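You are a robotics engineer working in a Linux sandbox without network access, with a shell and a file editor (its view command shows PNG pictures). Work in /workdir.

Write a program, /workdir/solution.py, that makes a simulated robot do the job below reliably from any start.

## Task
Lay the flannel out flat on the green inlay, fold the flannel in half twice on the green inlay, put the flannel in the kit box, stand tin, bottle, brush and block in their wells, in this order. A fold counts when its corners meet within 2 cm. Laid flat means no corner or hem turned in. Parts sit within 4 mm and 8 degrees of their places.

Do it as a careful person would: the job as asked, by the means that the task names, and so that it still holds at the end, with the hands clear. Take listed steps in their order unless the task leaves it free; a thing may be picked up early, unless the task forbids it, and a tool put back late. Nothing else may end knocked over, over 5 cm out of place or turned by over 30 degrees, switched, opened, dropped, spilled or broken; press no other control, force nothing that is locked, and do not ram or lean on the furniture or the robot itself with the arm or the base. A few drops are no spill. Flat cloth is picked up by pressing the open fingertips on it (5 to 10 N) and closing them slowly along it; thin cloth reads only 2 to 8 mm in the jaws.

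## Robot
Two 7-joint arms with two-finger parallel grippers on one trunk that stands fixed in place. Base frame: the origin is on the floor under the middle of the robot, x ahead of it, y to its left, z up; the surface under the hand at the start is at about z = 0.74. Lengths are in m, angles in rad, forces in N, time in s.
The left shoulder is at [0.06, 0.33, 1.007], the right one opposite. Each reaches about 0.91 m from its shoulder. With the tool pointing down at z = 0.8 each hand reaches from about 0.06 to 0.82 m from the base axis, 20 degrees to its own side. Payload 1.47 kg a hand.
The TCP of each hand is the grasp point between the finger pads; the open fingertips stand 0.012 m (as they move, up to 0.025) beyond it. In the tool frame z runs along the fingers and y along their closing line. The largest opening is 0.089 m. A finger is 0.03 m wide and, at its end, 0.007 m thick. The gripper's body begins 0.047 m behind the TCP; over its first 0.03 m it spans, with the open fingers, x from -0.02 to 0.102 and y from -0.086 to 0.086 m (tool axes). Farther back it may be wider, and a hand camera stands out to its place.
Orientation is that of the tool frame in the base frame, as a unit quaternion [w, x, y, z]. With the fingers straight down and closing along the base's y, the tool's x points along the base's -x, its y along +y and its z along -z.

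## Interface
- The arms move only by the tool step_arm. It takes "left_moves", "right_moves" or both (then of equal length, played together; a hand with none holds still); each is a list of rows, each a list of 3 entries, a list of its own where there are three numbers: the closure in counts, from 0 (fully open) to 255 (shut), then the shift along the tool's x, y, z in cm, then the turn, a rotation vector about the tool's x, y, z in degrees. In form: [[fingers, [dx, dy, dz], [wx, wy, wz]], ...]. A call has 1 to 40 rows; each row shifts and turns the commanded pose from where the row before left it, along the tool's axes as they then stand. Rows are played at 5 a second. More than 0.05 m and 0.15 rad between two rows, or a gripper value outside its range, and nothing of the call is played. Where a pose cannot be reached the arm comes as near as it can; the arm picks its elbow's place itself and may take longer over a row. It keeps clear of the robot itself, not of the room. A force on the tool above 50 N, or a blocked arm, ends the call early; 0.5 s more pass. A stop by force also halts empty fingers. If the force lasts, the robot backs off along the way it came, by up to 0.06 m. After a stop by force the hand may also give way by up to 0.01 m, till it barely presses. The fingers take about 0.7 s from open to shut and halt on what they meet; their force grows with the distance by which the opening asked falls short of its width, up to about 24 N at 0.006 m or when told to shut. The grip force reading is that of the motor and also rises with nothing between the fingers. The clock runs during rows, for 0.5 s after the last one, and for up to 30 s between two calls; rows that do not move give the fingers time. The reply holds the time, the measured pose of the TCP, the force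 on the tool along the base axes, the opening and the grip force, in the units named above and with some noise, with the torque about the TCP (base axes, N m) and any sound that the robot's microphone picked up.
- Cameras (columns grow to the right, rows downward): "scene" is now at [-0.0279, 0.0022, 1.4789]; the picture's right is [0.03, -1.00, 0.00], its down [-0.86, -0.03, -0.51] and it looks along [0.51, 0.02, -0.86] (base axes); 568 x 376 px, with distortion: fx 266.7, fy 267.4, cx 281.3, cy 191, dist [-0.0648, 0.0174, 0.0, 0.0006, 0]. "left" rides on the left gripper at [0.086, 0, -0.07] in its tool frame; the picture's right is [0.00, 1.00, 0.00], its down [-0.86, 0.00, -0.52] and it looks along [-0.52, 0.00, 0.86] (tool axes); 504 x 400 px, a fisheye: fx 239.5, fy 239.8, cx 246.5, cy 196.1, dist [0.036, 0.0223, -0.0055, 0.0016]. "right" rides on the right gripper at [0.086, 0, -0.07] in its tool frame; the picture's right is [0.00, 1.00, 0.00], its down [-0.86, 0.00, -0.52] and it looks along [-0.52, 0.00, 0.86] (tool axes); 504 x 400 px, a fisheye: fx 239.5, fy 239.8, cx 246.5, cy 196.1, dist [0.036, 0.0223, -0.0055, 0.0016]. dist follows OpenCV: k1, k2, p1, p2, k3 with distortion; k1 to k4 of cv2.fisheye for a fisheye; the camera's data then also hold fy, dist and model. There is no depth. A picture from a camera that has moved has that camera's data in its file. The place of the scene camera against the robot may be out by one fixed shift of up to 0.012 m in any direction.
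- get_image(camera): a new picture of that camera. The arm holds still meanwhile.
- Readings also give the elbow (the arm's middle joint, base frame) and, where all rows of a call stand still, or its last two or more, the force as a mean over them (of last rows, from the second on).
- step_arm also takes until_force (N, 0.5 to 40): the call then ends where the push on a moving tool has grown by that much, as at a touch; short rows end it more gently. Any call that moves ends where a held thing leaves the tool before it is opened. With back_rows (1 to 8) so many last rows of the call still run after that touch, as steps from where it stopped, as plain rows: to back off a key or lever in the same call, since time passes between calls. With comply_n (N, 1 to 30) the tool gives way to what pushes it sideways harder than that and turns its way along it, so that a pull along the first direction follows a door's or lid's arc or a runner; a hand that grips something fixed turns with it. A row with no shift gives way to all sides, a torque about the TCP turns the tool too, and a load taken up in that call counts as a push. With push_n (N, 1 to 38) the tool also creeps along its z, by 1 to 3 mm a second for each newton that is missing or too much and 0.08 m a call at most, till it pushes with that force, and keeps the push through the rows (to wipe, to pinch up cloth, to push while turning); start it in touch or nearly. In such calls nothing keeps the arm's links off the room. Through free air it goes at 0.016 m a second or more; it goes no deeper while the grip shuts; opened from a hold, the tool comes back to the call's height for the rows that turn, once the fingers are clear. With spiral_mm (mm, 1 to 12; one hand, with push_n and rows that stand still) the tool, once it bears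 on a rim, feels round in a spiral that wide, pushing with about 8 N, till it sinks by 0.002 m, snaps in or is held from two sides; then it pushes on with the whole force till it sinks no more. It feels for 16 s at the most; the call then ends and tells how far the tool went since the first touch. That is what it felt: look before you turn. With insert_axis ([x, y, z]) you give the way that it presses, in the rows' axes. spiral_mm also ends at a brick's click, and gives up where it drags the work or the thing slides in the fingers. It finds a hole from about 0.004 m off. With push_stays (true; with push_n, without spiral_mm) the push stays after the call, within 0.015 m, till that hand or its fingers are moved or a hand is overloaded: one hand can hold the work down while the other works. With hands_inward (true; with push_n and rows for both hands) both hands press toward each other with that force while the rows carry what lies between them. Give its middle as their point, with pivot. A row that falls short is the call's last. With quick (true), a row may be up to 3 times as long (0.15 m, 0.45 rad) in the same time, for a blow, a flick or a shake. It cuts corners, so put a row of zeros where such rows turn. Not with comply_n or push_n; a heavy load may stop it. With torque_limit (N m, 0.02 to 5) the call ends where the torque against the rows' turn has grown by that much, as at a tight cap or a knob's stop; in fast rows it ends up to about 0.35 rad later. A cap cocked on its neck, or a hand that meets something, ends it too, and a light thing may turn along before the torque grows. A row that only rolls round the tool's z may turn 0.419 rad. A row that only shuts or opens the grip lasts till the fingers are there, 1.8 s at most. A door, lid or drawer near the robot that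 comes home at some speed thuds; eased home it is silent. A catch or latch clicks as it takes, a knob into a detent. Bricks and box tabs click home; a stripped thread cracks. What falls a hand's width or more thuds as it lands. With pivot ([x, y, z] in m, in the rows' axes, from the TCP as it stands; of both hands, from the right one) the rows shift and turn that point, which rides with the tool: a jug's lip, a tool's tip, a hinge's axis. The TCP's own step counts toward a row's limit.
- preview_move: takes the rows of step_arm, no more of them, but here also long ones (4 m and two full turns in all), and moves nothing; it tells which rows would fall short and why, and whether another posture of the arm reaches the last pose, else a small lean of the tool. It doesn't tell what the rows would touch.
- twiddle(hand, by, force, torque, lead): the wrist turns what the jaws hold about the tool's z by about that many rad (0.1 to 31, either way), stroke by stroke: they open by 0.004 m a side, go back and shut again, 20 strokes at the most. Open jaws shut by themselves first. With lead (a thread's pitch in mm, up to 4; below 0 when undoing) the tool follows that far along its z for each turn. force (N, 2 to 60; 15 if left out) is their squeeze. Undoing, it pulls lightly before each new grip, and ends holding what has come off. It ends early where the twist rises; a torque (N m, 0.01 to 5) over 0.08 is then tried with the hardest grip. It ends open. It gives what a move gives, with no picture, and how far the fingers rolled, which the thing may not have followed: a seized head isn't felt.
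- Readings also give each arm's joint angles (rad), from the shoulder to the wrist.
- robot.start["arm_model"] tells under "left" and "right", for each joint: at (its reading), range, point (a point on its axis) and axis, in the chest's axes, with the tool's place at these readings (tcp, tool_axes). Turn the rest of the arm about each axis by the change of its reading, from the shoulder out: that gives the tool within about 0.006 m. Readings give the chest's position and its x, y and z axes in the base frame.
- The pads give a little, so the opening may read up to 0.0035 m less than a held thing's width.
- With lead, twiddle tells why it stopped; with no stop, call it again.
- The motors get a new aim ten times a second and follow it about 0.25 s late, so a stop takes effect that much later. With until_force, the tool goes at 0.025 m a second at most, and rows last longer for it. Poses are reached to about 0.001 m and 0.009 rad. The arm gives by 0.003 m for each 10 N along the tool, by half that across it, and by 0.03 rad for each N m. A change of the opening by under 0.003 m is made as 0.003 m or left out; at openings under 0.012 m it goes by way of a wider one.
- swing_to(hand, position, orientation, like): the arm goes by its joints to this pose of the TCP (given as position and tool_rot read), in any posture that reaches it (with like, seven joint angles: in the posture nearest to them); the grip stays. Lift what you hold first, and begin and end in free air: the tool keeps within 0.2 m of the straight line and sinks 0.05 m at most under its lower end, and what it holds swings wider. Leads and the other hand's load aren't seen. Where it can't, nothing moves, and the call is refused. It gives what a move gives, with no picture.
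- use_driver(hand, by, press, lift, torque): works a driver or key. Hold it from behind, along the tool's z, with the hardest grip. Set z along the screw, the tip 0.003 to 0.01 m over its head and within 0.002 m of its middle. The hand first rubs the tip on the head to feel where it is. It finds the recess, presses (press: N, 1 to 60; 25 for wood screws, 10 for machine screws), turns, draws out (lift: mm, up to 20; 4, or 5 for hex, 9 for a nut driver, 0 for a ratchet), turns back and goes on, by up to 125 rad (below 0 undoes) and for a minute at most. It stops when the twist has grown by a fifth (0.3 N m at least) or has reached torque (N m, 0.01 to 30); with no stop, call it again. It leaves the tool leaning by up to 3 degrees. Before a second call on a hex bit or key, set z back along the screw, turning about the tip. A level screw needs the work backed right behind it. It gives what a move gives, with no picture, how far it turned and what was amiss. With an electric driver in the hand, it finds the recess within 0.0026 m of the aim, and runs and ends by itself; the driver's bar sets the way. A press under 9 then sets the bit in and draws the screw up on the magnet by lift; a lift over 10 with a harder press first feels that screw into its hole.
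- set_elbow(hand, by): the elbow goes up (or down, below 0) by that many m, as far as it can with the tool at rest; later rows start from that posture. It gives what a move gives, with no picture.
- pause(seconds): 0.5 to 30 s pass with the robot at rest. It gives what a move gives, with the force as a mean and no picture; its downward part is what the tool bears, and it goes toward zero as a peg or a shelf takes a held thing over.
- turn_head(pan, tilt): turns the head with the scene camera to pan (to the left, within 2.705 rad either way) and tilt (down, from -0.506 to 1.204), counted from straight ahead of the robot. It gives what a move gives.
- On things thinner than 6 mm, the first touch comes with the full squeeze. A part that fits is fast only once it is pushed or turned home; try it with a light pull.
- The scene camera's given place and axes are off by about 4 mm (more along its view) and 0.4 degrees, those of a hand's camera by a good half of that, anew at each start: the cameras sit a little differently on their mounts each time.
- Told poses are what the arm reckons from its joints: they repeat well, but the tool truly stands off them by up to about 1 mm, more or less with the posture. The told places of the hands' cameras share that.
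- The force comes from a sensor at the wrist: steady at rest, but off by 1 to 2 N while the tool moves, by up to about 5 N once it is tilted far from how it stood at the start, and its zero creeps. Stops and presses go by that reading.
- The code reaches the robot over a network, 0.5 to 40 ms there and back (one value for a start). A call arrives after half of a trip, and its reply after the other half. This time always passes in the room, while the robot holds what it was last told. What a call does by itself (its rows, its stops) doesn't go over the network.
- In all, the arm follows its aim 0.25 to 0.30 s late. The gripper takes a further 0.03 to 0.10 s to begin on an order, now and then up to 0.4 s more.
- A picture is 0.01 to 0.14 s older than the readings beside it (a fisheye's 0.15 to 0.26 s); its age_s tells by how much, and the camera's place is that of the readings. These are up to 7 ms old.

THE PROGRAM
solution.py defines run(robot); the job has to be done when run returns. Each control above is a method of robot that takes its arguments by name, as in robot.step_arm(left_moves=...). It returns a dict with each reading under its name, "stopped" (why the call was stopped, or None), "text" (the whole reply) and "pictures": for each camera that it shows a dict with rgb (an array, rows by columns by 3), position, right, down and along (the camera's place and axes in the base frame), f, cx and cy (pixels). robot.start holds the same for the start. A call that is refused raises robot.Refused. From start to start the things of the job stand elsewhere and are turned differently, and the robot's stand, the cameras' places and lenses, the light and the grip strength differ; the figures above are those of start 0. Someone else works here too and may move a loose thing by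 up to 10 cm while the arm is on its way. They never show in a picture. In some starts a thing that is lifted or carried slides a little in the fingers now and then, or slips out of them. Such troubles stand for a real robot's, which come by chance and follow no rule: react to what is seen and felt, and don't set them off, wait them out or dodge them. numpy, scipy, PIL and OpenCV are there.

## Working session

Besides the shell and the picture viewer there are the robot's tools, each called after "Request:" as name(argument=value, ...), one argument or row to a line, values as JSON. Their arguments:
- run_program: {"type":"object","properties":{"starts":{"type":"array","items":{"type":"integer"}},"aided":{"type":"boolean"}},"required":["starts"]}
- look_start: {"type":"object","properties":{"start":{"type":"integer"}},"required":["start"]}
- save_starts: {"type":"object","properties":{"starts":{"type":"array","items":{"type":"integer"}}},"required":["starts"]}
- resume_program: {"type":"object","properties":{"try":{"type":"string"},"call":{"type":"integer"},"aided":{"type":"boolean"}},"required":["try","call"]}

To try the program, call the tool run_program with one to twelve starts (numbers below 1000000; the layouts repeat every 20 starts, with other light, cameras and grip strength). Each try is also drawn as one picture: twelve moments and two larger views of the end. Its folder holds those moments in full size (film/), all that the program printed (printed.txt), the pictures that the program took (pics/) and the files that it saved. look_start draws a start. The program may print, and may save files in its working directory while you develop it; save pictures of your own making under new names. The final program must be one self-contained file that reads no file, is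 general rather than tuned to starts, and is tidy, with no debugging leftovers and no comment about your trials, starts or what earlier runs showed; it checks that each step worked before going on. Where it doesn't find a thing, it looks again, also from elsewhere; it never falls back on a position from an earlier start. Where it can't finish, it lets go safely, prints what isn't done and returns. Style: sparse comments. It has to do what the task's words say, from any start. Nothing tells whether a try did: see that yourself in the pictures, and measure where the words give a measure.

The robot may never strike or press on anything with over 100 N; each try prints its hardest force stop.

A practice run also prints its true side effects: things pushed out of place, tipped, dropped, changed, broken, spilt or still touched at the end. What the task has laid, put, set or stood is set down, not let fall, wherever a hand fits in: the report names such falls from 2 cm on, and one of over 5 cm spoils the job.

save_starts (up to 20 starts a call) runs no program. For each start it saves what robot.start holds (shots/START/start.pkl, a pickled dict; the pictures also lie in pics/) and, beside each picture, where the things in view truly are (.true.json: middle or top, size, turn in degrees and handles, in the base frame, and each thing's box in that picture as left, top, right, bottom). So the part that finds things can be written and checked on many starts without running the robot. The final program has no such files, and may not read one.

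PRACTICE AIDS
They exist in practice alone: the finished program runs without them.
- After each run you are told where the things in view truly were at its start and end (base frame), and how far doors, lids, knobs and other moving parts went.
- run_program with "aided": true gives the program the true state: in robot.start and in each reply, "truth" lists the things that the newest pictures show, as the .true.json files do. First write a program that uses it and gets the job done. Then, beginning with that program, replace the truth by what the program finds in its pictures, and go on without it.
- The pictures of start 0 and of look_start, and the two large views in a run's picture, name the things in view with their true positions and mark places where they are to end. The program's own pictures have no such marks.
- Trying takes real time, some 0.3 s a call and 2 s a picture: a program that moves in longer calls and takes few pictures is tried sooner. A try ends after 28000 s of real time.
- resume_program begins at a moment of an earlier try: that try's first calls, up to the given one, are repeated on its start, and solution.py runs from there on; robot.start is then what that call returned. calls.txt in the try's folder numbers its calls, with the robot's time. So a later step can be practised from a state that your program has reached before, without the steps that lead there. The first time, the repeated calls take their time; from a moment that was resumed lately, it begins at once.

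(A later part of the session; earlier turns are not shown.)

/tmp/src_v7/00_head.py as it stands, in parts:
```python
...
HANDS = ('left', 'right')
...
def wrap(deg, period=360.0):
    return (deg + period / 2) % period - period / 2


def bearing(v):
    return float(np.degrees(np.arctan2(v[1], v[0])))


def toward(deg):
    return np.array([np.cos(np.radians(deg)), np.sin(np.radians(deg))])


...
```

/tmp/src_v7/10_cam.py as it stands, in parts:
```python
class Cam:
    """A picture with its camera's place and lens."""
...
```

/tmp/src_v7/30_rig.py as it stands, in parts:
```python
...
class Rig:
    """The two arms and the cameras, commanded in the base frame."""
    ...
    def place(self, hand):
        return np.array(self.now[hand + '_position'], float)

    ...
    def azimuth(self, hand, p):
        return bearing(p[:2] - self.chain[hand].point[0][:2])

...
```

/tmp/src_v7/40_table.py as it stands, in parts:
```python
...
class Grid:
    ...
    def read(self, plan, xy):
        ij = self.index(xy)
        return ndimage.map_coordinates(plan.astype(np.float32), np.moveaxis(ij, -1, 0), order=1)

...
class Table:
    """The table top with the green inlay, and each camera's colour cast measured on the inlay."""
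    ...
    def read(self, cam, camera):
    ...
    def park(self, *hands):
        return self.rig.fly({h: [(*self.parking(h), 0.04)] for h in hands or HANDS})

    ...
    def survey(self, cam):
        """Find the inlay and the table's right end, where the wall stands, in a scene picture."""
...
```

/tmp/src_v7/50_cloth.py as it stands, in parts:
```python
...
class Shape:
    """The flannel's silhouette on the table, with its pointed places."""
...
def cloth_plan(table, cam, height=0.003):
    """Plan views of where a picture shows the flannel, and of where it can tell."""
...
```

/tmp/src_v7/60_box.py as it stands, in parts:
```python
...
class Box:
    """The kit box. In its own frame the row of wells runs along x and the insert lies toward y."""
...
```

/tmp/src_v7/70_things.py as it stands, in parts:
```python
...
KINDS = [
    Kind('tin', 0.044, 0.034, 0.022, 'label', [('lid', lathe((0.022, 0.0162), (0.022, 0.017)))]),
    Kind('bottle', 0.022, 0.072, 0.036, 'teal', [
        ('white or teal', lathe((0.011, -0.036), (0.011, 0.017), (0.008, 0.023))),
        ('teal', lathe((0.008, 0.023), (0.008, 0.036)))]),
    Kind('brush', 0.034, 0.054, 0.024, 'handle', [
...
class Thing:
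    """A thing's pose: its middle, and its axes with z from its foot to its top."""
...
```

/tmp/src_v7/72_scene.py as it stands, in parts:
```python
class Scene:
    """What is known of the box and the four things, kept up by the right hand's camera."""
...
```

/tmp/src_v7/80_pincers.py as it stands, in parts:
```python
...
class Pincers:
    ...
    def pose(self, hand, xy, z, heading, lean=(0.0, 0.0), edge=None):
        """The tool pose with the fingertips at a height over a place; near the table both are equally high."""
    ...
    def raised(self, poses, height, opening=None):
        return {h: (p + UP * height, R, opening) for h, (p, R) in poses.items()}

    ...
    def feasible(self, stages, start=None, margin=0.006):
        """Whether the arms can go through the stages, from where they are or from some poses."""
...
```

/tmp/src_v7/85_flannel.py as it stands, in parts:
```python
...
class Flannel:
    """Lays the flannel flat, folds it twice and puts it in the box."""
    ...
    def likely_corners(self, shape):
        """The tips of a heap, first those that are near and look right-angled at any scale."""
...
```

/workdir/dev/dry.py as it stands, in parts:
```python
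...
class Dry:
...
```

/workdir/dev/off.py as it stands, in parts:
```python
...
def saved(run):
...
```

View /tmp/a.png

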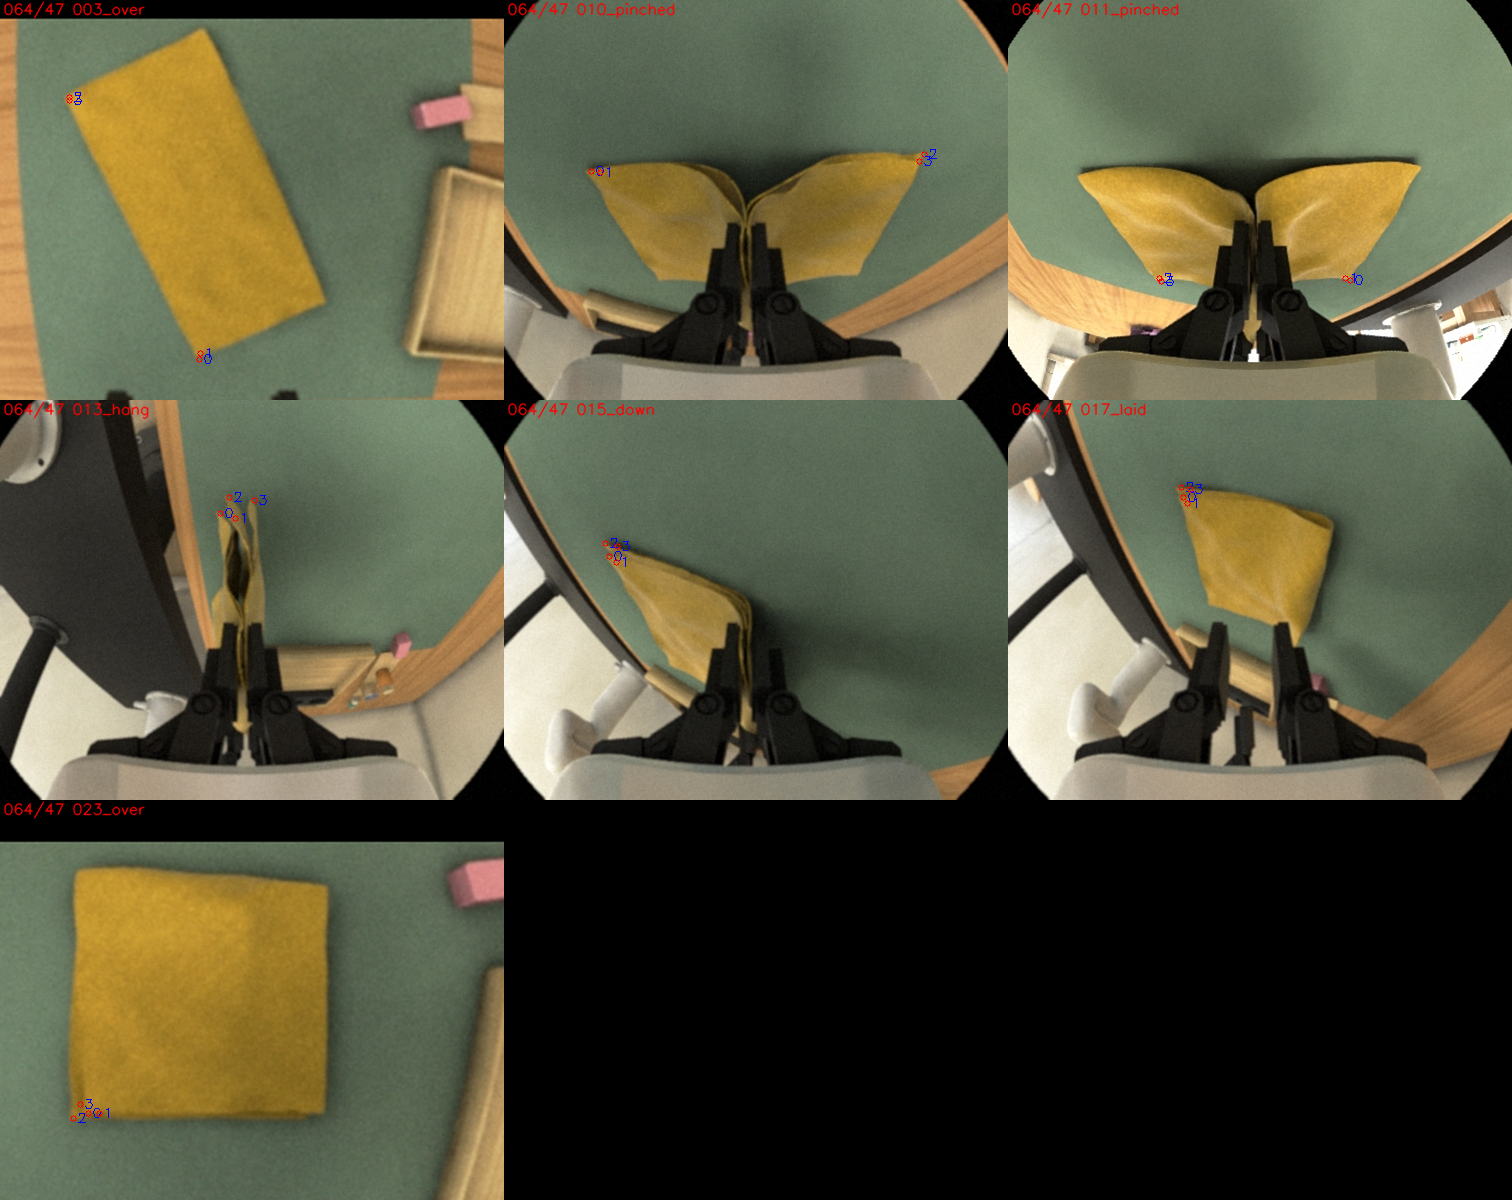

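```bash
cd /workdir; cat dev/off.py; cat dev/drycloth.py; cat src/50_cloth.py
```

```text
import glob
for f in sorted(glob.glob('/workdir/src/*.py')): exec(open(f).read())
exec(open('/workdir/dev/tools.py').read().replace("exec(open('/workdir/dev/cam.py').read())",""))
class Fake:
    Refused=Exception
    def __init__(s,i): s.start=pickle.load(open(f'/workdir/shots/{i}/start.pkl','rb'))
    def get_image(s,camera): return {'pictures':s.start['pictures']}
def plan_img(grid,cam,z=0.74): return np.ascontiguousarray(np.clip(grid.warp(cam,cam.rgb,z),0,255).astype(np.uint8)[::-1,::-1,::-1])
def ppx(grid,xy):
    ij=grid.index(xy); return (int(round(grid.shape[1]-1-ij[1])),int(round(grid.shape[0]-1-ij[0])))
def plans(pattern,cols,G=None,scale=1,path='/tmp/a.png',tags=None):
    "ortho views of saved pictures with true corners"
    ims=[];lb=[]
    for run in sorted(glob.glob(pattern),key=lambda s:int(s.split('start')[-1])):
        n=int(run.split('start')[-1]); g=np.array(truth(n%20)['green inlay']['top'][:2]); grid=Grid(g-[0.27,0.27],g+[0.25,0.29],0.002); row=[]
        for f,d in pk(run+'/p*.pkl'):
            tag=f.split('_')[-1][:-4]
            if tags and not any(tag.startswith(x) for x in tags): continue
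            c=Cam(d['pic']); im=plan_img(grid,c)
            if tag=='taut': im=cv2.resize(c.rgb[:,60:460,::-1],grid.shape[::-1])
            else:
              for x in d['truth'] or []:
                if x['name']=='flannel':
                    for k,p in enumerate(x['own_corners']): cv2.circle(im,ppx(grid,p),4,(0,0,255),1); cv2.putText(im,str(k),np.add(ppx(grid,p),4),0,0.4,(255,0,0))
            row.append((im,f.split('start')[1][:-4] if tag!='start' else str(n)))
        row=row[:cols]; row+=[(np.zeros((9,9,3),np.uint8),'')]*(cols-len(row))
        ims+=[r[0] for r in row]; lb+=[r[1] for r in row]
    return ims,lb
def replay(run):
    "table with calibration from a survey run, and a reader of its pictures"
    n=int(run.split('start')[-1])%20; f=Fake(n); rig=Rig(f); t=Table(rig); t.survey(t.read(Cam(f.start['pictures']['scene']),'scene'))
    def rd(d):
        rig.now=d['last']; return t.read(Cam(d['pic']),d['cam'])
    t.fit_mounts([(d['cam'],rd(d)) for f,d in pk(run+'/p*_cal*.pkl')])
    return t,rd
def saved(run):
    "table with the run's saved calibration, and a reader of its pictures"
    n=int(run.split('start')[-1])%20; f=Fake(n); rig=Rig(f); t=Table(rig); t.survey(t.read(Cam(f.start['pictures']['scene']),'scene'))
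    t.__dict__.update(pickle.load(open(run+'/state.pkl','rb'))['table'])
    def rd(k):
        d=pickle.load(open(glob.glob(run+'/p%03d_*.pkl'%k)[0],'rb')); rig.now=d['last']; c=t.read(Cam(d['pic']),d['cam'])
        x=[x for x in d['truth'] or [] if x['name']=='flannel']; c.C=np.array(x[0]['own_corners']) if x else None; c.fl=x and x[0]; c.last=d['last']; return c
    return t,rd
import sys,time
exec(open('/workdir/dev/dry.py').read())
src=open('/workdir/dev/plancheck.py').read(); exec(src[src.index('FULL='):src.index('for n in')])
def poly(t,P):
    m=np.zeros(t.grid.shape,np.uint8); cv2.fillPoly(m,[np.int32(np.round(t.grid.index(np.array(P))))[:,::-1]],1); return Shape(t.grid,m>0)
def rect(t,c,a,b,ang,skew=0): return poly(t,[c+toward(ang)*u*a/2+across(toward(ang))*(v*b/2+u*skew) for u,v in((1,1),(-1,1),(-1,-1),(1,-1))])
Flannel.closer=lambda s,shape,h,tip:(shape,tip); Flannel.unmoved=lambda *a:True; RELEASE=1
for nm in('pull','drape'):
    def w(s,*a,f=getattr(Flannel,nm),nm=nm,**k):
        x=f(s,*a,**k)
        if not x: out.append('NO'+nm)
        return x
    setattr(Flannel,nm,w)
_ab=Pincers.abandon
def ab(s,h): out.append('ABANDON'); _ab(s,h)
Pincers.abandon=ab
_go=Pincers.go
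def go(s,st,*a,**k):
    r=_go(s,st,*a,**k); LE.append(max(norm(aim_of(x[h][1])[1]) for x in st for h in x))
    if not r: out.append('GOFAIL')
    return r
Pincers.go=go
import os
SD=[(1,-1)]
_ch=Pincers.choose
def ch(s,paths,pinches=(None,),*a,**k):
    p,i=_ch(s,paths,pinches,*a,**k)
    if list(pinches)==[None] and p: out.append('[%s]'%('E%d,%d'%(p[0][3],100*(p[0][0][1]-p[-1][0][1])) if p[0][3] else 'flat%d'%p[-1][3]))
    return p,i
Pincers.choose=ch
if os.environ.get('WHY'):
    _re=Rig.rehearse
    def re(s,poses,q=None,cl=None):
        g,e=_re(s,poses,q,cl)
        if cl and g<=0.006:
            qq=dict(q); op=dict(s.opening)
            for k,stage in enumerate(zip(*poses.values())):
                bad=None
                for h,(p,R,w) in zip(poses,stage):
                    x=s.chain[h].solve(p,R,qq[h],rounds=10); op[h]=w
                    if x is None or not s.chain[h].allows(x): bad=('limit',h,x if x is None else np.round(x,2)); break
                    qq[h]=x
                    if cl(h,x,w)<=0.006: bad=('scene',h)
                if not bad and s.off_wall('right',qq['right'])<=0.002: bad=('wall',np.round(qq['right'],2))
                if not bad and s.room(qq,op)<=0.006: bad=('arms',)
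                if bad: print('   why',n,len(out),k,'/',len(poses[h]),round(g,3),*bad,[np.round(x[0],2) for x in stage]); break
        return g,e
    Rig.rehearse=re
    _fl=Rig.fly
    def fl(s,ways,**k):
        a={h:(np.round(s.place(h),2),round(aim_of(s.axes(h))[0])) for h in HANDS}; x=_fl(s,ways,**k)
        if not x: print('   nofly',n,len(out),a,{h:(np.round(w[-1][0],2),round(aim_of(w[-1][1])[0])) for h,w in ways.items()})
        return x
    Rig.fly=fl
    _rc=Rig.reach
    def rc(s,h,place,hd,lean=(0,0),along=None):
        try: return _rc(s,h,place,hd,lean,along)
        except Unreachable:
            if along is None: print('   unreach',n,len(out),h,np.round(place(aim(hd,lean)),2),round(hd))
            raise
    Rig.reach=rc
for n in (map(int,sys.argv[1:]) if sys.argv[1:] else range(20)):
    r=Dry(n); r.thin=True; rig=Rig(r); t=Table(rig); t.survey(t.read(Cam(r.start['pictures']['scene']),'scene')); t.park(); tr=truth(n); sc=Scene(t); t.look=lambda h:True
    c=np.array(tr['kit box']['centre'][:2]); k=np.array(tr['kit box top']['top'][:2]); sc.box=Box(c,bearing(c-k)-90,t.z)
    sc.things={k.name:true_thing(k,tr[FULL[k.name]],n) for k in KINDS}; out=[]; f=Flannel(sc); f.is_thin=lambda h:True; G=t.mid; H=f.home; t0=time.time()
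    def step(name,fn,shape,xy=H,h=0.42):
        global cloth_plan,LE
        LE=[0]; cloth_plan=lambda *a:(shape.mask,np.ones_like(shape.mask)); f.overview(xy,h); ta=r.t
        try: x=fn(shape)
        except Unreachable: x='UNREACH'
        out.append('%s%s(%d,%ds)'%(name,'' if x is True or isinstance(x,Shape) or x is None else ' '+str(x).upper(),max(LE),r.t-ta))
    def heap(s,m=1):
        global cloth_plan
        A=H+(-0.12,-0.16)+0.45*toward(58); cone=poly(t,[A,A-toward(58+m*17)*0.29,A-toward(58)*0.39,A-toward(58-m*10)*0.28]); cloth_plan=lambda *a:(cone.mask,None); return f.open_heap(s)
    def spread(away):
        def fn(s):
            f.let_go_at=[p for p,_,_ in s.tips() if (p-s.mid)@toward(away)>0]; plan=f.plan_spread(s,f.hems(s,Quad(s))[:1 if s.area>0.07 else 2],SD[0])
            return bool(plan) and f.spread(s,*plan)
        return fn
    sc.box_moved=lambda:False
    if os.environ.get('BOX'):
        step('f1',f.fold_once,rect(t,H,.312,.312,3)); c=H+(0.01,0); step('f2',f.fold_twice,rect(t,c,.312,.158,25),c)
        c=np.array([max(0.52,t.low[0]+0.17)-0.055,H[1]-0.05]); step('jog',lambda s:(f.square_up(s),None)[1],rect(t,c,.16,.16,0),c,0.26); step('box',f.into_box,rect(t,c,.16,.16,0),c,0.26); b=sc.box.world(Box.BAY); step('in',lambda s:bool(f.is_in_box(s)),rect(t,b,.16,.16,sc.box.yaw),b,0.3)
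        print(n,np.round(G,2),' '.join(out),'short',r.short,'gap %.3f'%r.worst,'%.0fs'%(time.time()-t0),flush=True); continue
    for m in(1,-1): step('heap',lambda s:heap(s,m),poly(t,[G+(-0.18,-0.05),G+(-0.05,0.07),G+(0.13,0),G+(0,-0.05)])); E=np.mean(f.let_go_at,0); sd=1 if E[0]>G[0] else -1; f.let_go_at=[]; step('kite%d'%sd,spread(90-90*sd),poly(t,[E+(0,0.19),E+(-sd*0.28,0.07),E+(-sd*0.13,-0.21),E+(0,-0.14)]))
    if os.environ.get('KITE'): print(n,' '.join(out),flush=True); continue
    for nm,away,ang in(('near',0,0),('far',180,0),('L',-60,30),('R',60,-30),): step(nm,spread(away),rect(t,H,.312,.312,ang) if ang==0 else rect(t,H+(0.02,0),.312,.312,ang))
    SD[0]=[1]
    for nm,away in(('Rhem',90),('Lhem',-90)): step(nm,spread(away),rect(t,H+(0.01,0),.312,.312,5))
    SD[0]=(1,-1)
    if os.environ.get('SPR'): c=H+(0.01,0); step('f2',f.fold_twice,rect(t,c,.312,.158,25),c); print(n,np.round(G,2),' '.join(out),'short',r.short,'gap %.3f'%r.worst,'%.0fs'%(time.time()-t0),flush=True); continue
    E=np.array([np.clip(0.57,G[0]+0.01,G[0]+0.08),H[1]+0.05]); step('tri',spread(0),poly(t,[E+(0,0.21),E+(-0.225,0),E+(0,-0.21)]))
    for sk in(0.01,-0.01): step('sq',f.stretch,rect(t,H,.312,.312,0,sk))
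    for k in range(4): step('p%d'%k,lambda s:next((str(u) for u in(0,.35) for P in [(Quad(s).corners-0.026*Quad(s).outward)[[k,k-3]]] if f.pull(s,P+u*(s.mid-P.mean(0)),0.02)),False),rect(t,H,.312,.312,0)); t.park()
    for k in range(2): step('m%d'%k,lambda s:f.pull(s,(Quad(s).middles*0.87+0.13*s.mid)[k::2],0.02),rect(t,H,.312,.312,0)); t.park()
    for k in range(4): step('w%d'%k,lambda s:f.wipe_open(s,Quad(s),k) or f.rig.opening['left']>0.07 or f.rig.opening['right']>0.07,rect(t,H,.312,.312,0)); t.park()
    for sx in(1,-1): step('turn%d'%sx,lambda s:f.turn_over(s,H+(sx*0.15,0.15)),rect(t,H,.312,.312,-5*sx))
    step('f1',f.fold_once,rect(t,H,.312,.312,3))
    c=H+(0.01,0); step('f2',f.fold_twice,rect(t,c,.312,.158,25),c)
    c=np.array([max(0.52,t.low[0]+0.17)-0.055,H[1]-0.05]); step('jog',lambda s:(f.square_up(s),None)[1],rect(t,c,.16,.16,0),c,0.26); step('box',f.into_box,rect(t,c,.16,.16,0),c,0.26); b=sc.box.world(Box.BAY); step('in',lambda s:bool(f.is_in_box(s)),rect(t,b,.16,.16,sc.box.yaw),b,0.3)
    step('fetch',lambda s:f.fetch(s) or f.hands.holding(['right']),rect(t,b,.16,.16,sc.box.yaw),b); _ab(f.hands,H)
    print(n,np.round(G,2),round(H[1]-G[1],2),' '.join(out),'short',r.short,'gap %.3f'%r.worst,'sw',r.swings,'%.0fs'%(time.time()-t0),flush=True)
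SIDE = 0.312


class Shape:
    """The flannel's silhouette on the table, with its pointed places."""

    def __init__(self, grid, mask):
        self.grid, self.mask = grid, mask
        self.area = mask.sum() * grid.cell ** 2
        self.mid = grid.xy[mask].mean(0)
        line = ndimage.gaussian_filter1d(grid.outline(mask), 1.0, axis=0, mode='wrap')
        if np.sum(line[:, 0] * np.roll(line[:, 1], -1) - line[:, 1] * np.roll(line[:, 0], -1)) < 0:
            line = line[::-1]
        arc = np.r_[0, np.cumsum(np.linalg.norm(np.diff(line, axis=0, append=line[:1]), axis=1))]
        even = np.arange(0, arc[-1], 0.002)
        self.line = np.stack([np.interp(even, arc, np.r_[c, c[0]]) for c in line.T], -1)

    def cover(self, xy, radius):
        offsets = self.grid.cell * (np.argwhere(disc(radius / self.grid.cell)) - np.ceil(radius / self.grid.cell))
        return float(self.grid.read(self.mask, xy + offsets).mean())

    def nearest(self, xy):
        return self.line[np.argmin(np.linalg.norm(self.line - xy, axis=1))]

    def tips(self, widest=140):
        """Convex vertices as (place, inward direction, angle)."""
        a, b = np.roll(self.line, 11, 0) - self.line, np.roll(self.line, -11, 0) - self.line
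        angle = np.degrees(np.arctan2(b[:, 0] * a[:, 1] - b[:, 1] * a[:, 0], np.sum(a * b, 1))) % 360
        peaks = np.flatnonzero((angle == ndimage.minimum_filter1d(angle, 19, mode='wrap')) & (angle < widest))
        return [(self.line[i], unit(unit(a[i]) + unit(b[i])), angle[i]) for i in peaks]

    def bulge(self, a, b):
        """How far the outline strays from the straight line between two of its points."""
        i, j = sorted(np.argmin(np.linalg.norm(self.line - end, axis=1)) for end in (a, b))
        off = np.abs((self.line - a) @ across(unit(b - a)))
        return min(off[i:j + 1].max(), np.r_[off[j:], off[:i + 1]].max())

    def pinch_near(self, xy, closing, opening, share=0.6):
        """The pinch nearest to a place at which both fingertips stand on cloth."""
        steps = np.arange(-0.06, 0.0601, 0.002)
        spots = xy + np.stack(np.meshgrid(steps, steps), -1).reshape(-1, 2)
        pad = np.array([u * across(closing) + v * closing for u in np.linspace(-0.014, 0.014, 8) for v in (-0.002, 0.002)])
        stand = [self.grid.read(self.mask, spots[:, None] + pad + s * (opening / 2 + 0.003) * closing).mean(1)
                 for s in (-1, 1)]
        cost = np.linalg.norm(spots - xy, axis=1) + 0.3 * np.maximum(share - np.minimum(*stand), 0)
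        return spots[np.argmin(cost)]


class Quad:
    """The four-sided figure that fits a silhouette, with its corners counterclockwise."""

    def __init__(self, shape):
        line = np.roll(shape.line, -np.argmax(np.linalg.norm(shape.line - shape.mid, axis=1)), 0)
        opposite = np.argmax(np.linalg.norm(line - line[0], axis=1))
        off = (line - line[0]) @ across(line[opposite] - line[0])
        ends = [0, np.argmin(off[:opposite]), opposite, opposite + np.argmax(off[opposite:]), len(line)]
        edges = []
        for i, j in zip(ends, ends[1:]):
            part = line[np.linspace(0.9 * i + 0.1 * j, 0.1 * i + 0.9 * j, 60).astype(int) % len(line)]
            normal = np.linalg.svd(part - part.mean(0))[2][1]
            edges.append(np.r_[normal, normal @ part.mean(0)])
        pairs = np.stack([np.roll(edges, 1, 0), edges], 1)
        self.corners = np.array([np.linalg.lstsq(pair[:, :2], pair[:, 2], rcond=None)[0] for pair in pairs])
        following = np.roll(self.corners, -1, 0)
        self.mid, self.middles = self.corners.mean(0), (self.corners + following) / 2
        self.sides = np.linalg.norm(following - self.corners, axis=1)
        self.diagonals = np.linalg.norm(self.corners[:2] - self.corners[2:], axis=1)
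        ways = (following - self.corners) / self.sides[:, None]
        self.outward = np.array([unit(way) for way in np.roll(ways, 1, 0) - ways])
        self.gaps = np.array([np.linalg.norm(line - corner, axis=1).min() for corner in self.corners])
        self.blunt = self.gaps.max()
        self.stray = np.abs(line @ np.array(edges)[:, :2].T - np.array(edges)[:, 2]).min(1).max()

    def shifts(self, side):
        """The shortest moves that take the corners to those of a square."""
        spokes = (self.corners - self.mid) @ (1, 1j)
        turns = 1j ** np.arange(4)
        moves = side / np.sqrt(2) * turns * np.exp(1j * np.angle(np.sum(spokes / turns))) - spokes
        return np.c_[moves.real, moves.imag]

    def corner_at(self, xy):
        return int(np.argmin(np.linalg.norm(self.corners - xy, axis=1)))

    def facing(self, direction):
        """The number of the side that faces most toward a direction."""
        return int(np.argmax([unit(middle - self.mid) @ direction for middle in self.middles]))


def cloth_plan(table, cam, height=0.003):
    """Plan views of where a picture shows the flannel, and of where it can tell."""
    grid, z = table.grid, table.z + height
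    sure = (cam.blue < -0.52) & (cam.red > 0.2) & (cam.red < 0.56) & (cam.value > 25) & ~cam.hidden
    likely = (cam.red > 0.19) & (cam.blue < -0.2) & (cam.value > 12) & ~cam.hidden
    sure, likely = (grid.warp(cam, image, z) > 0.5 for image in (sure, likely))
    on_inlay = np.all((grid.xy > table.low + 0.006) & (grid.xy < table.high - 0.006), -1)
    sure = largest(grow(shrink(sure, 1), 2)) & sure
    mask = sure | (likely & on_inlay & grow(sure, 5))
    mask = ndimage.binary_fill_holes(shrink(grow(mask, 1.5), 1.5))
    return largest(mask), grid.warp(cam, cam.hidden, z, 1.0) < 0.5
```

```bash
cd /workdir; cat src/40_table.py src/90_run.py src/60_box.py
```

```text
WALL_MARGIN = 0.012


class Grid:
    """A plan view of the table: cell (i, j) lies at origin + cell * (i, j)."""

    def __init__(self, low, high, cell):
        self.origin, self.cell = np.array(low[:2], float), cell
        self.shape = tuple(np.ceil((np.array(high[:2]) - self.origin) / cell).astype(int))
        self.xy = self.world(np.stack(np.indices(self.shape), -1))

    def world(self, ij):
        return self.origin + self.cell * np.asarray(ij, float)

    def index(self, xy):
        return (np.asarray(xy)[..., :2] - self.origin) / self.cell

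    def warp(self, cam, image, z, fill=0.0):
        px = cam.project(np.dstack([self.xy, np.full(self.shape, z)])).astype(np.float32)
        return cv2.remap(image.astype(np.float32), px[..., 0], px[..., 1], cv2.INTER_LINEAR,
                         borderMode=cv2.BORDER_CONSTANT, borderValue=(fill,) * 4)

    def read(self, plan, xy):
        ij = self.index(xy)
        return ndimage.map_coordinates(plan.astype(np.float32), np.moveaxis(ij, -1, 0), order=1)

    def outline(self, mask):
        found, _ = cv2.findContours(mask.astype(np.uint8), cv2.RETR_EXTERNAL, cv2.CHAIN_APPROX_NONE)
        return self.world(max(found, key=cv2.contourArea)[:, 0, ::-1])


def disc(radius):
    r = int(np.ceil(radius))
    return (np.hypot(*np.mgrid[-r:r + 1, -r:r + 1]) <= radius + 0.01).astype(np.uint8)


def grow(mask, radius):
    return cv2.dilate(mask.astype(np.uint8), disc(radius)) > 0


def shrink(mask, radius):
    return cv2.erode(mask.astype(np.uint8), disc(radius)) > 0


def largest(mask):
    labels, n = ndimage.label(mask)
    if n == 0:
        return mask
    return labels == 1 + np.argmax(np.bincount(labels.ravel())[1:])


def tints(cam, balance=(0.0, 0.0), blur=0.7):
    """Per pixel: log red/green and log blue/green less a camera's cast, and the brightness."""
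    rgb = cv2.GaussianBlur(cam.rgb.astype(np.float32), (0, 0), blur)
    logs = np.log(rgb + 4)
    return logs[..., 0] - logs[..., 1] - balance[0], logs[..., 2] - logs[..., 1] - balance[1], rgb.max(-1)


def own_gripper(cam, p, R, opening):
    """The pixels of a hand camera that its gripper or the lens' rim may cover."""
    rows, cols = np.indices((cam.h, cam.w))
    hidden = np.uint8((np.hypot(cols - cam.c[0], rows - cam.c[1]) > 1.1 * cam.f[0]) | (rows - cam.c[1] > 138))
    profile = np.array([(0, 0.001), (0.009, 0.001), (0, -0.055), (0.03, -0.045), (0.06, -0.06)])
    profile += (opening / 2 - 0.0007, fingertip(opening))
    for side in (-1, 1):
        finger = np.array([(x, side * y, z) for x in (-0.016, 0.016) for y, z in profile])
        cv2.fillConvexPoly(hidden, cv2.convexHull(np.int32(np.round(cam.project(p + finger @ R.T)))), 1)
    return hidden > 0


class Table:
    """The table top with the green inlay, and each camera's colour cast measured on the inlay."""

    def __init__(self, rig):
        self.rig = rig
        self.z = 0.74
        rig.ceiling = self.z + 0.1
        self.balance = {}
        self.mount = {}

    def weigh(self, cam, camera):
        red, blue, value = tints(cam, blur=2.0)
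        usable = (value > 50) & ~cam.hidden
        if camera in HANDS:
            xy = cam.on_plane(np.moveaxis(np.indices((cam.h, cam.w))[::-1], 0, -1), self.z)[..., :2]
            usable &= np.all((xy > self.low) & (xy < self.high), -1)
        if usable.sum() > 3000:
            green = largest(usable & (red < np.percentile(red[usable], 2) + 0.06))
            self.balance[camera] = (float(np.median(red[green])), float(np.median(blue[green])))

    def read(self, cam, camera):
        cam.mounted(self.mount.get(camera, np.zeros(6)))
        cam.hidden = np.zeros((cam.h, cam.w), bool)
        if camera in HANDS:
            cam.hidden = own_gripper(cam, self.rig.place(camera), self.rig.axes(camera), self.rig.width(camera))
        if camera not in self.balance:
            self.weigh(cam, camera)
        cam.cast = self.balance.get(camera, self.balance['scene'])
        cam.red, cam.blue, cam.value = tints(cam, cam.cast)
        wood = np.hypot(cam.red - 0.45, cam.blue + 0.29) < 0.06
        green = (np.hypot(cam.red, cam.blue) < 0.06) & ~cam.hidden
        cam.level = cam.value / np.median(np.r_[cam.value[wood], 1.25 * cam.value[green], 160.0])
        return cam

    def look(self, camera):
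        return self.read(self.rig.look(camera), camera)

    def on_inlay(self, xy, margin=0.0):
        return bool(np.all(xy[:2] > self.low + margin) and np.all(xy[:2] < self.high - margin))

    def vantage(self, hand, xy, height, heading, lean=13.0):
        """The pose that puts a hand's camera at a height over a place."""
        eye = at(xy + 0.1 * height * toward(heading), self.z + height)
        return self.rig.reach(hand, lambda R: eye - R @ EYE, heading, lean * toward(heading))

    def parking(self, hand):
        side = SIDES[hand]
        p = at((max(self.mid[0] - 0.1, 0.4), self.mid[1] - 0.04 + side * 0.35), self.z + 0.25)
        return self.rig.reach(hand, lambda R: p, side * 30.0)

    def park(self, *hands):
        return self.rig.fly({h: [(*self.parking(h), 0.04)] for h in hands or HANDS})

    def view(self, hand, xy, height, heading, lean=13.0, opening=0.0887):
        """A picture of a place from a hand's camera, or None if the hand can't get there."""
        try:
            pose = self.vantage(hand, xy, height, heading, lean)
        except Unreachable:
            return None
        return self.look(hand) if self.rig.fly({hand: [(*pose, opening)]}) else None

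    def survey(self, cam):
        """Find the inlay and the table's right end, where the wall stands, in a scene picture."""
        grid = Grid((0.1, -1.0), (1.2, 0.8), 0.004)
        green = grid.warp(cam, (np.abs(cam.red) < 0.09) & (np.abs(cam.blue) < 0.1) & (cam.value > 40), self.z) > 0.5
        green = largest(grow(shrink(green, 2), 2))
        if green.sum() * grid.cell ** 2 < 0.08:
            return False
        points = grid.xy[green]
        low, high = points.min(0), points.max(0)
        if np.any(high - low < 0.42) or np.any(high - low > 0.56):
            return False
        self.low, self.high, self.mid = low, high, (low + high) / 2
        wood = grid.warp(cam, (cam.red > 0.3) & (cam.blue < -0.14), self.z) > 0.5
        wood = grow(shrink(wood, 2), 2)[np.abs(grid.xy[:, 0, 0] - self.mid[0]) < 0.24]
        self.rig.wall = float(np.percentile(grid.xy[0, wood[wood.any(1)].argmax(1), 1], 20)) + WALL_MARGIN
        self.grid = Grid((self.low[0] - 0.06, self.rig.wall), self.high + (0.12, 0.2), 0.002)
        return True

    def find(self):
        """Survey the table from the start's picture, or else with the hands aside and the head turned about."""
        cam = Cam(self.rig.now['pictures']['scene'])
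        for pan, tilt in ((0.2, 1.0), (-0.15, 0.9), (0.45, 0.9), (0.0, 0.75), (0.0, 1.2)):
            if self.survey(self.read(cam, 'scene')):
                return
            self.balance.clear()
            for hand in HANDS:
                self.rig.fly({hand: [(np.array([0.33, 0.36 * SIDES[hand], self.z + 0.3]), aim(0))]})
            self.rig.call('turn_head', pan=pan, tilt=tilt)
            cam = self.rig.look('scene')
        raise Trouble('the green inlay is not to be seen')

    def border(self, cam):
        """Pixels on the inlay's border, and the side that each lies on: near, right, far, left."""
        offsets = np.arange(-0.035, 0.0351, 0.0005)
        rgb = (cam.rgb / 255.0) ** 2.2
        warmth = rgb[..., 0] - rgb[..., 1] * np.exp(2.2 * cam.cast[0])
        pixels, sides = [], []
        for side in range(4):
            axis, out = side % 2, np.eye(3)[side % 2] * (1 if side > 1 else -1)
            run = np.arange(self.low[1 - axis] + 0.03, self.high[1 - axis] - 0.03, 0.006)
            spots = np.full((len(run), 3), self.z)
            spots[:, axis], spots[:, 1 - axis] = (self.high if side > 1 else self.low)[axis], run
            lines = spots[:, None] + offsets[:, None] * out
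            red, warm, hidden = cam.sample(cam.red, lines), cam.sample(warmth, lines), cam.sample(cam.hidden, lines, 1.0)
            for line, tint, level, unseen in zip(lines, red, warm, hidden):
                i = int(np.argmax(tint > 0.22))
                if not 14 <= i < len(offsets) - 16 or unseen[i - 14:i + 16].any():
                    continue
                if np.abs(tint[i - 14:i - 8]).max() < 0.1 and tint[i + 8:i + 16].min() > 0.34:
                    low, high = level[i - 12:i - 8].mean(), level[i + 8:i + 12].mean()
                    share = np.clip((level[i - 8:i + 9] - low) / (high - low), -0.1, 1.1)
                    pixels.append(cam.project(line[i + 8] - out * 0.0005 * (share.sum() - 0.5)))
                    sides.append(side)
        return np.reshape(pixels, (-1, 2)), np.array(sides, int)

    def fit_mounts(self, cams):
        """The hand cameras' mount errors under which the inlay's border is one rectangle in all pictures."""
        seen = [(HANDS.index(hand), cam, *self.border(cam)) for hand, cam in cams]
        seen = [(k, cam, cam.rays(px) @ cam.rot, sides) for k, cam, px, sides in seen if len(sides) > 10]
        scale = np.r_[[0.002] * 3, [0.004] * 3]
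        rough = np.r_[self.low - self.mid, self.high - self.mid, 0.0]

        def misfit(v):
            parts = [v[:12], (v[12:] - rough) / 0.02]
            for k, cam, rays, sides in seen:
                cam.mounted(v[6 * k:6 * k + 6] * scale)
                d = rays @ cam.rot.T
                distance = (self.z - cam.pos[2]) / d[:, 2]
                xy = ((cam.pos + d * distance[:, None])[:, :2] - self.mid) @ turn(UP * v[16])[:2, :2]
                off = xy[np.arange(len(sides)), sides % 2] - v[12:16][sides]
                parts.append(off * -d[:, 2] / (0.002 * distance + 0.0004))
            return np.concatenate(parts)

        best = optimize.least_squares(misfit, np.r_[np.zeros(12), rough], loss='soft_l1').x
        self.mount.update(left=best[:6] * scale, right=best[6:12] * scale)
        self.rig.wall += (best[13] + best[15]) / 2
        self.low, self.high = self.mid + best[12:14], self.mid + best[14:16]
        self.mid = (self.low + self.high) / 2

    def calibrate(self):
        cams = []
        self.park()
        for hand in HANDS:
            middle, corner = self.mid + (-0.05, SIDES[hand] * 0.06), self.mid + (-0.2, SIDES[hand] * 0.19)
            az = self.rig.azimuth(hand, corner)
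            views = [(middle, 0.42, 0), (middle, 0.42, -90), *[(corner, 0.23, az + a) for a in (-140, -50, 45, 135)],
                     (middle, 0.42, 90)]
            cams += [(hand, cam) for cam in (self.view(hand, *view) for view in views) if cam]
            self.park(hand)
        self.fit_mounts(cams)


def let_go_and_park(table):
    """Set down what a hand may still hold, and take both hands out of the way."""
    rig = table.rig
    for hand in HANDS:
        p = rig.place(hand)
        if rig.width(hand) - rig.opening[hand] > 0.0007 and rig.now[hand + '_finger_force'] > 3:
            rig.move({hand: [(at(p, table.z + TIP + 0.01), None)]}, 0.01, until_force=4)
            rig.grip({hand: rig.width(hand) + 0.012}, rest=3)
        if p[2] < table.z + 0.12 or rig.place(hand)[2] < table.z + 0.12:
            rig.move({hand: [(at(rig.place(hand), table.z + 0.15), None)]}, 0.02)
    table.park()


def run(robot):
    table = Table(Rig(robot))
    scene = Scene(table)
    todo = ['flannel']
    try:
        table.find()
    except Trouble as trouble:
        print('Nothing is done:', trouble)
        return
    try:
        table.calibrate()
        scene.survey(NAMES)
        Flannel(scene).put_away()
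        todo = []
        Stower(scene).stow_all()
    except (Trouble, robot.Refused) as trouble:
        todo += [name for name in NAMES if name not in scene.stowed]
        print('Not put away: %s (%s)' % (', '.join(todo), trouble))
    let_go_and_park(table)
def box_distance(points, half):
    d = np.abs(points) - half
    return np.linalg.norm(np.maximum(d, 0), axis=-1) + np.minimum(d.max(-1), 0)


class Box:
    """The kit box. In its own frame the row of wells runs along x and the insert lies toward y."""

    HALF = np.array([0.106, 0.136])
    RIM, INSERT, FLOOR = 0.03, 0.027, 0.008
    BAY, BAY_HALF = np.array([0.0, -0.033]), np.array([0.1, 0.097])
    ROW = 0.097
    WELLS = {'tin': (-0.066, 0.023), 'bottle': (-0.016, 0.012), 'brush': (0.029, 0.018), 'block': (0.075, 0.0135)}

    def __init__(self, mid, yaw, z):
        self.mid, self.yaw, self.z = np.array(mid, float), float(yaw), z
        self.seen = {}

    def world(self, uv):
        return self.mid + np.asarray(uv) @ spin(self.yaw)[:2, :2].T

    def local(self, xy):
        return (np.asarray(xy)[..., :2] - self.mid) @ spin(self.yaw)[:2, :2]

    def well(self, name):
        return self.world((self.WELLS[name][0], self.ROW))

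    def distance(self, points):
        uv, z = self.local(points), points[..., 2:] - self.z
        outer = box_distance(np.concatenate([uv, z], -1), np.r_[self.HALF, self.RIM])
        bay = box_distance(np.concatenate([uv - self.BAY, z - 1 - self.FLOOR], -1), np.r_[self.BAY_HALF, 1])
        return np.maximum(outer, -bay)

    @classmethod
    def search(cls, table, cam):
        """The box in one picture, by its dark insert beside the pale bay; None if it doesn't show."""
        grid = Grid((table.low[0] - 0.1, table.rig.wall), table.high + (0.2, 0.0), 0.004)
        grey = (np.abs(cam.red - 0.15) < 0.2) & (np.abs(cam.blue - 0.1) < 0.17)
        dark = grey & (cam.level < 0.58) & (cam.red + cam.blue > 0.1) & ~cam.hidden
        pale = (cam.red > 0.15) & (cam.red < 0.39) & (cam.blue < -0.12) | (cam.blue < -0.55)
        dark, pale = (grid.warp(cam, image, table.z + cls.INSERT) for image in (dark, pale))
        steps = np.arange(-64, 65) * grid.cell
        offsets = np.stack(np.meshgrid(steps, steps, indexing='ij'), -1)
        best = (0.0, None)
        for yaw in range(0, 360, 4):
            uv = offsets @ spin(yaw)[:2, :2]
            insert = box_distance(uv, (0.1, 0.033))
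            bay = box_distance(uv + (0, 0.13), (0.09, 0.08)) < 0
            ring = (insert > 0.004) & (insert < 0.016)
            kernel = (insert < 0) / np.sum(insert < 0) - ring / ring.sum()
            score = cv2.filter2D(dark, -1, kernel, borderType=cv2.BORDER_CONSTANT)
            score += 0.4 * cv2.filter2D(pale, -1, bay / bay.sum(), borderType=cv2.BORDER_CONSTANT)
            if score.max() > best[0]:
                row = grid.world(np.unravel_index(np.argmax(score), score.shape))
                best = (score.max(), cls(row - cls.ROW * toward(yaw + 90), yaw, table.z))
        return best[1] if best[0] > 0.8 else None

    def edges(self):
        """Points and outward normals, in the box's frame, of each well's mouth and of the insert's outline."""
        def rectangle(mid, half, n):
            sides = [(toward(a), across(toward(a))) for a in (0, 90, 180, 270)]
            points = [mid + out * half + s * run * half for out, run in sides for s in np.linspace(-0.75, 0.75, n)]
            return np.array(points), np.repeat([out for out, _ in sides], n, 0)

        rays = np.array([toward(a) for a in range(0, 360, 10)])
        edges = {name: ((u, self.ROW) + radius * rays, rays) for name, (u, radius) in self.WELLS.items()}
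        u, half = self.WELLS['block']
        edges['block'] = rectangle(np.array([u, self.ROW]), half, 9)
        edges['insert'] = rectangle(np.array([0, self.ROW]), np.array([0.1, 0.033]), 16)
        return edges

    def refine(self, cam, empty):
        """Fit the box to the edges of its insert and of the empty wells; tells whether the fit is good."""
        light = cv2.GaussianBlur(cam.rgb.mean(-1), (0, 0), 0.6)
        edges = {name: edge for name, edge in self.edges().items() if name == 'insert' or name in empty}
        names = np.concatenate([[name] * len(points) for name, (points, _) in edges.items()])
        points, normals = (np.vstack(part) for part in zip(*edges.values()))
        outline = names == 'insert'
        swing = np.sum(normals * ((points - (0, self.ROW)) @ [[0, 1], [-1, 0]]), 1)
        rates = np.c_[normals, swing, outline, ~outline]  # per shift, turn, and blur of the two kinds of edge
        damping = np.diag([0.01, 0.01, 1e-5, 1.0, 1.0])
        for reach, outline_weight in ((0.009, 1.0), (0.005, 1.0), (0.003, 0.3), (0.0025, 0.15)):
            steps = np.arange(-reach, reach + 1e-6, 0.00025)
            lines = self.world(points[:, None] + steps[:, None] * normals[:, None])
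            lines = np.dstack([lines, np.full(lines.shape[:2], self.z + self.INSERT)])
            profile = cam.sample(light, lines)
            slope = ndimage.gaussian_filter1d(profile, 2.0, axis=1, order=1, mode='nearest') / 0.25
            slope /= profile.min(1, keepdims=True) + 10
            peak = slope.argmax(1)
            inner = lines[np.arange(len(peak)), np.maximum(peak - 8, 0)]
            found = (slope.max(1) > np.where(outline, 0.15, 0.04)) & (peak > 1) & (peak < len(steps) - 2)
            found &= (cam.sample(cam.level, inner) < 0.7) & (cam.sample(cam.hidden, lines, 1.0).max(1) == 0)
            found &= outline | (cam.sample(cam.level, lines[:, -1]) < 0.6)
            hides_face = (normals[:, 1] < -0.9) & (self.local(cam.pos)[1] < 0.05)
            found &= ~(outline & hides_face)
            if found.sum() < 20:
                return False
            weight = np.where(outline, outline_weight, 1.0) * found
            shift = np.zeros(5)
            for _ in range(8):
                w = weight / np.hypot(1, (steps[peak] - rates @ shift) / (0.2 * reach)) ** 2
                shift = np.linalg.solve((rates.T * w) @ rates + damping, (rates.T * w) @ steps[peak])
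            row = self.world(shift[:2] + (0, self.ROW))
            self.yaw += np.degrees(shift[2])
            self.mid = row - self.ROW * toward(self.yaw + 90)
        good = found & (np.abs(steps[peak] - rates @ shift) < np.where(outline, 0.0015, 0.0007))
        self.seen = {name: good[names == name].mean() for name in edges}
        return max(self.seen.values()) > (0.45 if empty else 0.3) and self.seen['insert'] > 0.2
```

```bash
cd /workdir; cat dev/dry.py; sed -n '/VIEW 40/,+4p' runs/062_start74/log.txt | cut -c1-250; cat > /tmp/d74.py <<'E'
import sys
exec(open('/workdir/dev/dry.py').read())
run='runs/062_start74'; call=40
t0,rd=saved(run); cam=rd(call); shape=Shape(t0.grid,cloth_plan(t0,cam)[0])
s=pickle.load(open(run+'/state.pkl','rb'))
r=Dry(14); rig=Rig(r); t=Table(rig); t.survey(t.read(Cam(r.start['pictures']['scene']),'scene')); t.__dict__.update(s['table']); rig.wall=s['wall']; t.park(); t.look=lambda h:True
sc=Scene(t); sc.box=Box(*s['box']); K={k.name:k for k in KINDS}; sc.things={n:Thing(K[n],m,a) for n,m,a in s['things']}
f=Flannel(sc); print(f.home,t.mid,[rig.place(h) for h in HANDS],cam.last['left_position'],cam.last['right_position'])
hands=f.hands
for tip,inward,ang in f.likely_corners(shape):
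    print('tip',np.round(tip,3),round(bearing(inward)),round(ang))
    way=toward(58); start=f.home+(-0.12,-0.16)
    for skew,flip in itertools.product((0,20,-20),(0,180)):
        heading=bearing(-inward)+flip+skew
        try: pinch={'left':hands.pose('left',tip+0.02*inward,0.004,heading)}
        except Unreachable: print(skew,flip,'pinch unreach'); continue
        st=[hands.raised(pinch,0.2)]
        for u,z in((0.0,0.445),(0.13,0.36),(0.39,0.045),(0.45,0.011)):
            try: st.append({'left':hands.pose('left',start+u*way,z,58+flip+skew)})
            except Unreachable: print(skew,flip,'unreach',u,z)
        print(skew,flip,round(wrap(heading-rig.azimuth('left',tip))),len(st),[hands.feasible(st[:k],pinch) for k in range(1,len(st)+1)])
E
python /tmp/d74.py
```

```text
exec(open('/workdir/dev/off.py').read())
class Dry:
    "kinematics-only stand-in for the robot"
    class Refused(Exception): pass
    def __init__(s,i,q=None):
        s.start=pickle.load(open(f'/workdir/shots/{i}/start.pkl','rb')); s.rig=Rig(s); s.rig.wall=truth(i)['green inlay']['top'][1]-0.70
        s.q={h:s.rig.joints(h) for h in HANDS}; s.w={h:0.0887 for h in HANDS}; s.t=0; s.worst=1; s.short=0; s.truth=None; s.swings=0
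    def reply(s,stopped=None):
        r={'stopped':stopped,'t':round(s.t,1),'text':'','truth':s.truth,'pictures':s.start['pictures']}
        for h in HANDS:
            p,R,_,_=s.rig.chain[h].frames(s.q[h]); x,y,z,w=Rotation.from_matrix(R).as_quat()
            r.update({h+'_position':np.round(p,4).tolist(),h+'_tool_rot':[w,x,y,z],h+'_joint angles':s.q[h].tolist(),h+'_gripper_width':max(s.w[h],0.0026),h+'_force':[0,0,0],h+'_finger_force':0})
        return r
    def step_arm(s,left_moves=None,right_moves=None,quick=False,**k):
        mv={h:m for h,m in zip(HANDS,(left_moves,right_moves)) if m}; pose={h:s.rig.chain[h].frames(s.q[h])[:2] for h in mv}
        assert len({len(m) for m in mv.values()})==1 and len(next(iter(mv.values())))<=40
        for rows in zip(*mv.values()):
            s.t+=0.2
            for h,(c,d,w) in zip(mv,rows):
                f=3 if quick else 1
                assert norm(d)<=5*f and np.radians(norm(w))<=0.15*f,(d,w)
                p,R=pose[h]; pose[h]=p+R@np.array(d)/100,R@turn(np.radians(w)); s.w[h]=np.interp(-c,[-x for x in COUNTS],OPENINGS)
                q=s.rig.chain[h].solve(*pose[h],s.q[h])
                if q is None or not s.rig.chain[h].allows(q,0): s.short+=1; print('  DRY short',h,np.round(pose[h][0],3),np.round(aim_of(pose[h][1])[0]),None if q is None else np.round(q,2)); return s.reply()
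                s.q[h]=q
            g=s.rig.room(s.q,s.w); s.worst=min(s.worst,g)
            if g<0: print('  DRY gap',round(g,3),[np.round(pose[h][0],3) for h in mv])
        s.t+=0.5; return s.reply()
    def swing_to(s,hand,position,orientation,like):
        q0=s.q[hand]; q1=np.array(like); s.swings+=1
        g=min(s.rig.room({**s.q,hand:q0+(q1-q0)*u},s.w) for u in np.linspace(0,1,15))
        if g<0: print('  DRY swing refused',hand,round(g,3)); raise s.Refused('near')
        s.q[hand]=q1; s.t+=3; return s.reply()
    def get_image(s,camera): return s.reply()
    def pause(s,seconds): return s.reply()
VIEW 40 area 0.26 sides [206, 197, 291, 33] diag [300, 221] blunt 32 stray 24 | open 0.26 d [126, 154, 211, 101, 277, 65] 
DRAW 40 False
ABANDON 40
# 41 step_arm  t=53.6 (3)   l [0.398, 0.2404, 1.0754] F[0.4, -0.5, 0.3] w0.0403/0.2
# 42 get_image left t=None (2)  
[0.47       0.23983959] [0.51848756 0.19983959] [array([0.4182, 0.5105, 0.9901]), array([ 0.4182, -0.1901,  0.9902])] [0.3973, 0.2401, 1.0776] [0.4188, -0.1898, 0.9902]
tip [0.354 0.167] 51 95
0 0 -100 5 [np.True_, np.True_, np.True_, np.True_, np.True_]
0 180 80 5 [np.True_, np.True_, np.True_, np.True_, np.True_]
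20 0 -80 5 [np.True_, np.True_, np.True_, np.True_, np.True_]
20 180 100 5 [np.True_, np.True_, np.True_, np.True_, np.True_]
-20 0 -120 5 [np.True_, np.True_, np.True_, np.True_, np.True_]
-20 180 60 5 [np.True_, np.True_, np.True_, np.True_, False]
tip [0.623 0.226] -134 53
0 0 57 5 [np.True_, np.True_, np.True_, np.True_, np.True_]
0 180 -123 5 [np.True_, np.True_, np.True_, np.True_, np.True_]
20 0 77 5 [np.True_, np.True_, np.True_, np.True_, np.True_]
20 180 -103 5 [np.True_, np.True_, np.True_, np.True_, np.True_]
-20 0 37 5 [np.True_, np.True_, np.True_, np.True_, np.True_]
-20 180 -143 5 [np.True_, np.True_, np.True_, np.True_, np.True_]
tip [0.6   0.163] 104 105
0 0 -58 5 [np.True_, np.True_, np.True_, np.True_, np.True_]
0 180 122 5 [np.True_, np.True_, np.True_, np.True_, np.True_]
20 0 -38 5 [np.True_, np.True_, np.True_, np.True_, np.True_]
20 180 142 5 [np.True_, np.True_, np.True_, np.True_, np.True_]
-20 0 -78 5 [np.True_, np.True_, np.True_, np.True_, np.True_]
-20 180 102 5 [np.True_, np.True_, np.True_, np.True_, np.True_]
tip [0.459 0.314] -72 119
0 0 111 5 [np.True_, np.True_, np.True_, np.True_, np.True_]
0 180 -69 5 [np.True_, np.True_, np.True_, np.True_, np.True_]
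20 0 131 5 [np.True_, np.True_, np.True_, np.True_, np.True_]
20 180 -49 5 [np.True_, np.True_, np.True_, np.True_, np.True_]
-20 0 91 5 [np.True_, np.True_, np.True_, np.True_, np.True_]
-20 180 -89 5 [np.True_, np.True_, np.True_, np.True_, np.True_]
tip [0.394 0.288] -78 125
0 0 109 5 [np.True_, np.True_, np.True_, np.True_, np.True_]
0 180 -71 5 [np.True_, np.True_, np.True_, np.True_, np.True_]
20 0 129 5 [np.True_, np.True_, np.True_, np.True_, np.True_]
20 180 -51 5 [np.True_, np.True_, np.True_, np.True_, np.True_]
-20 0 89 5 [np.True_, np.True_, np.True_, np.True_, np.True_]
-20 180 -91 5 [np.True_, np.True_, np.True_, np.True_, np.True_]
```

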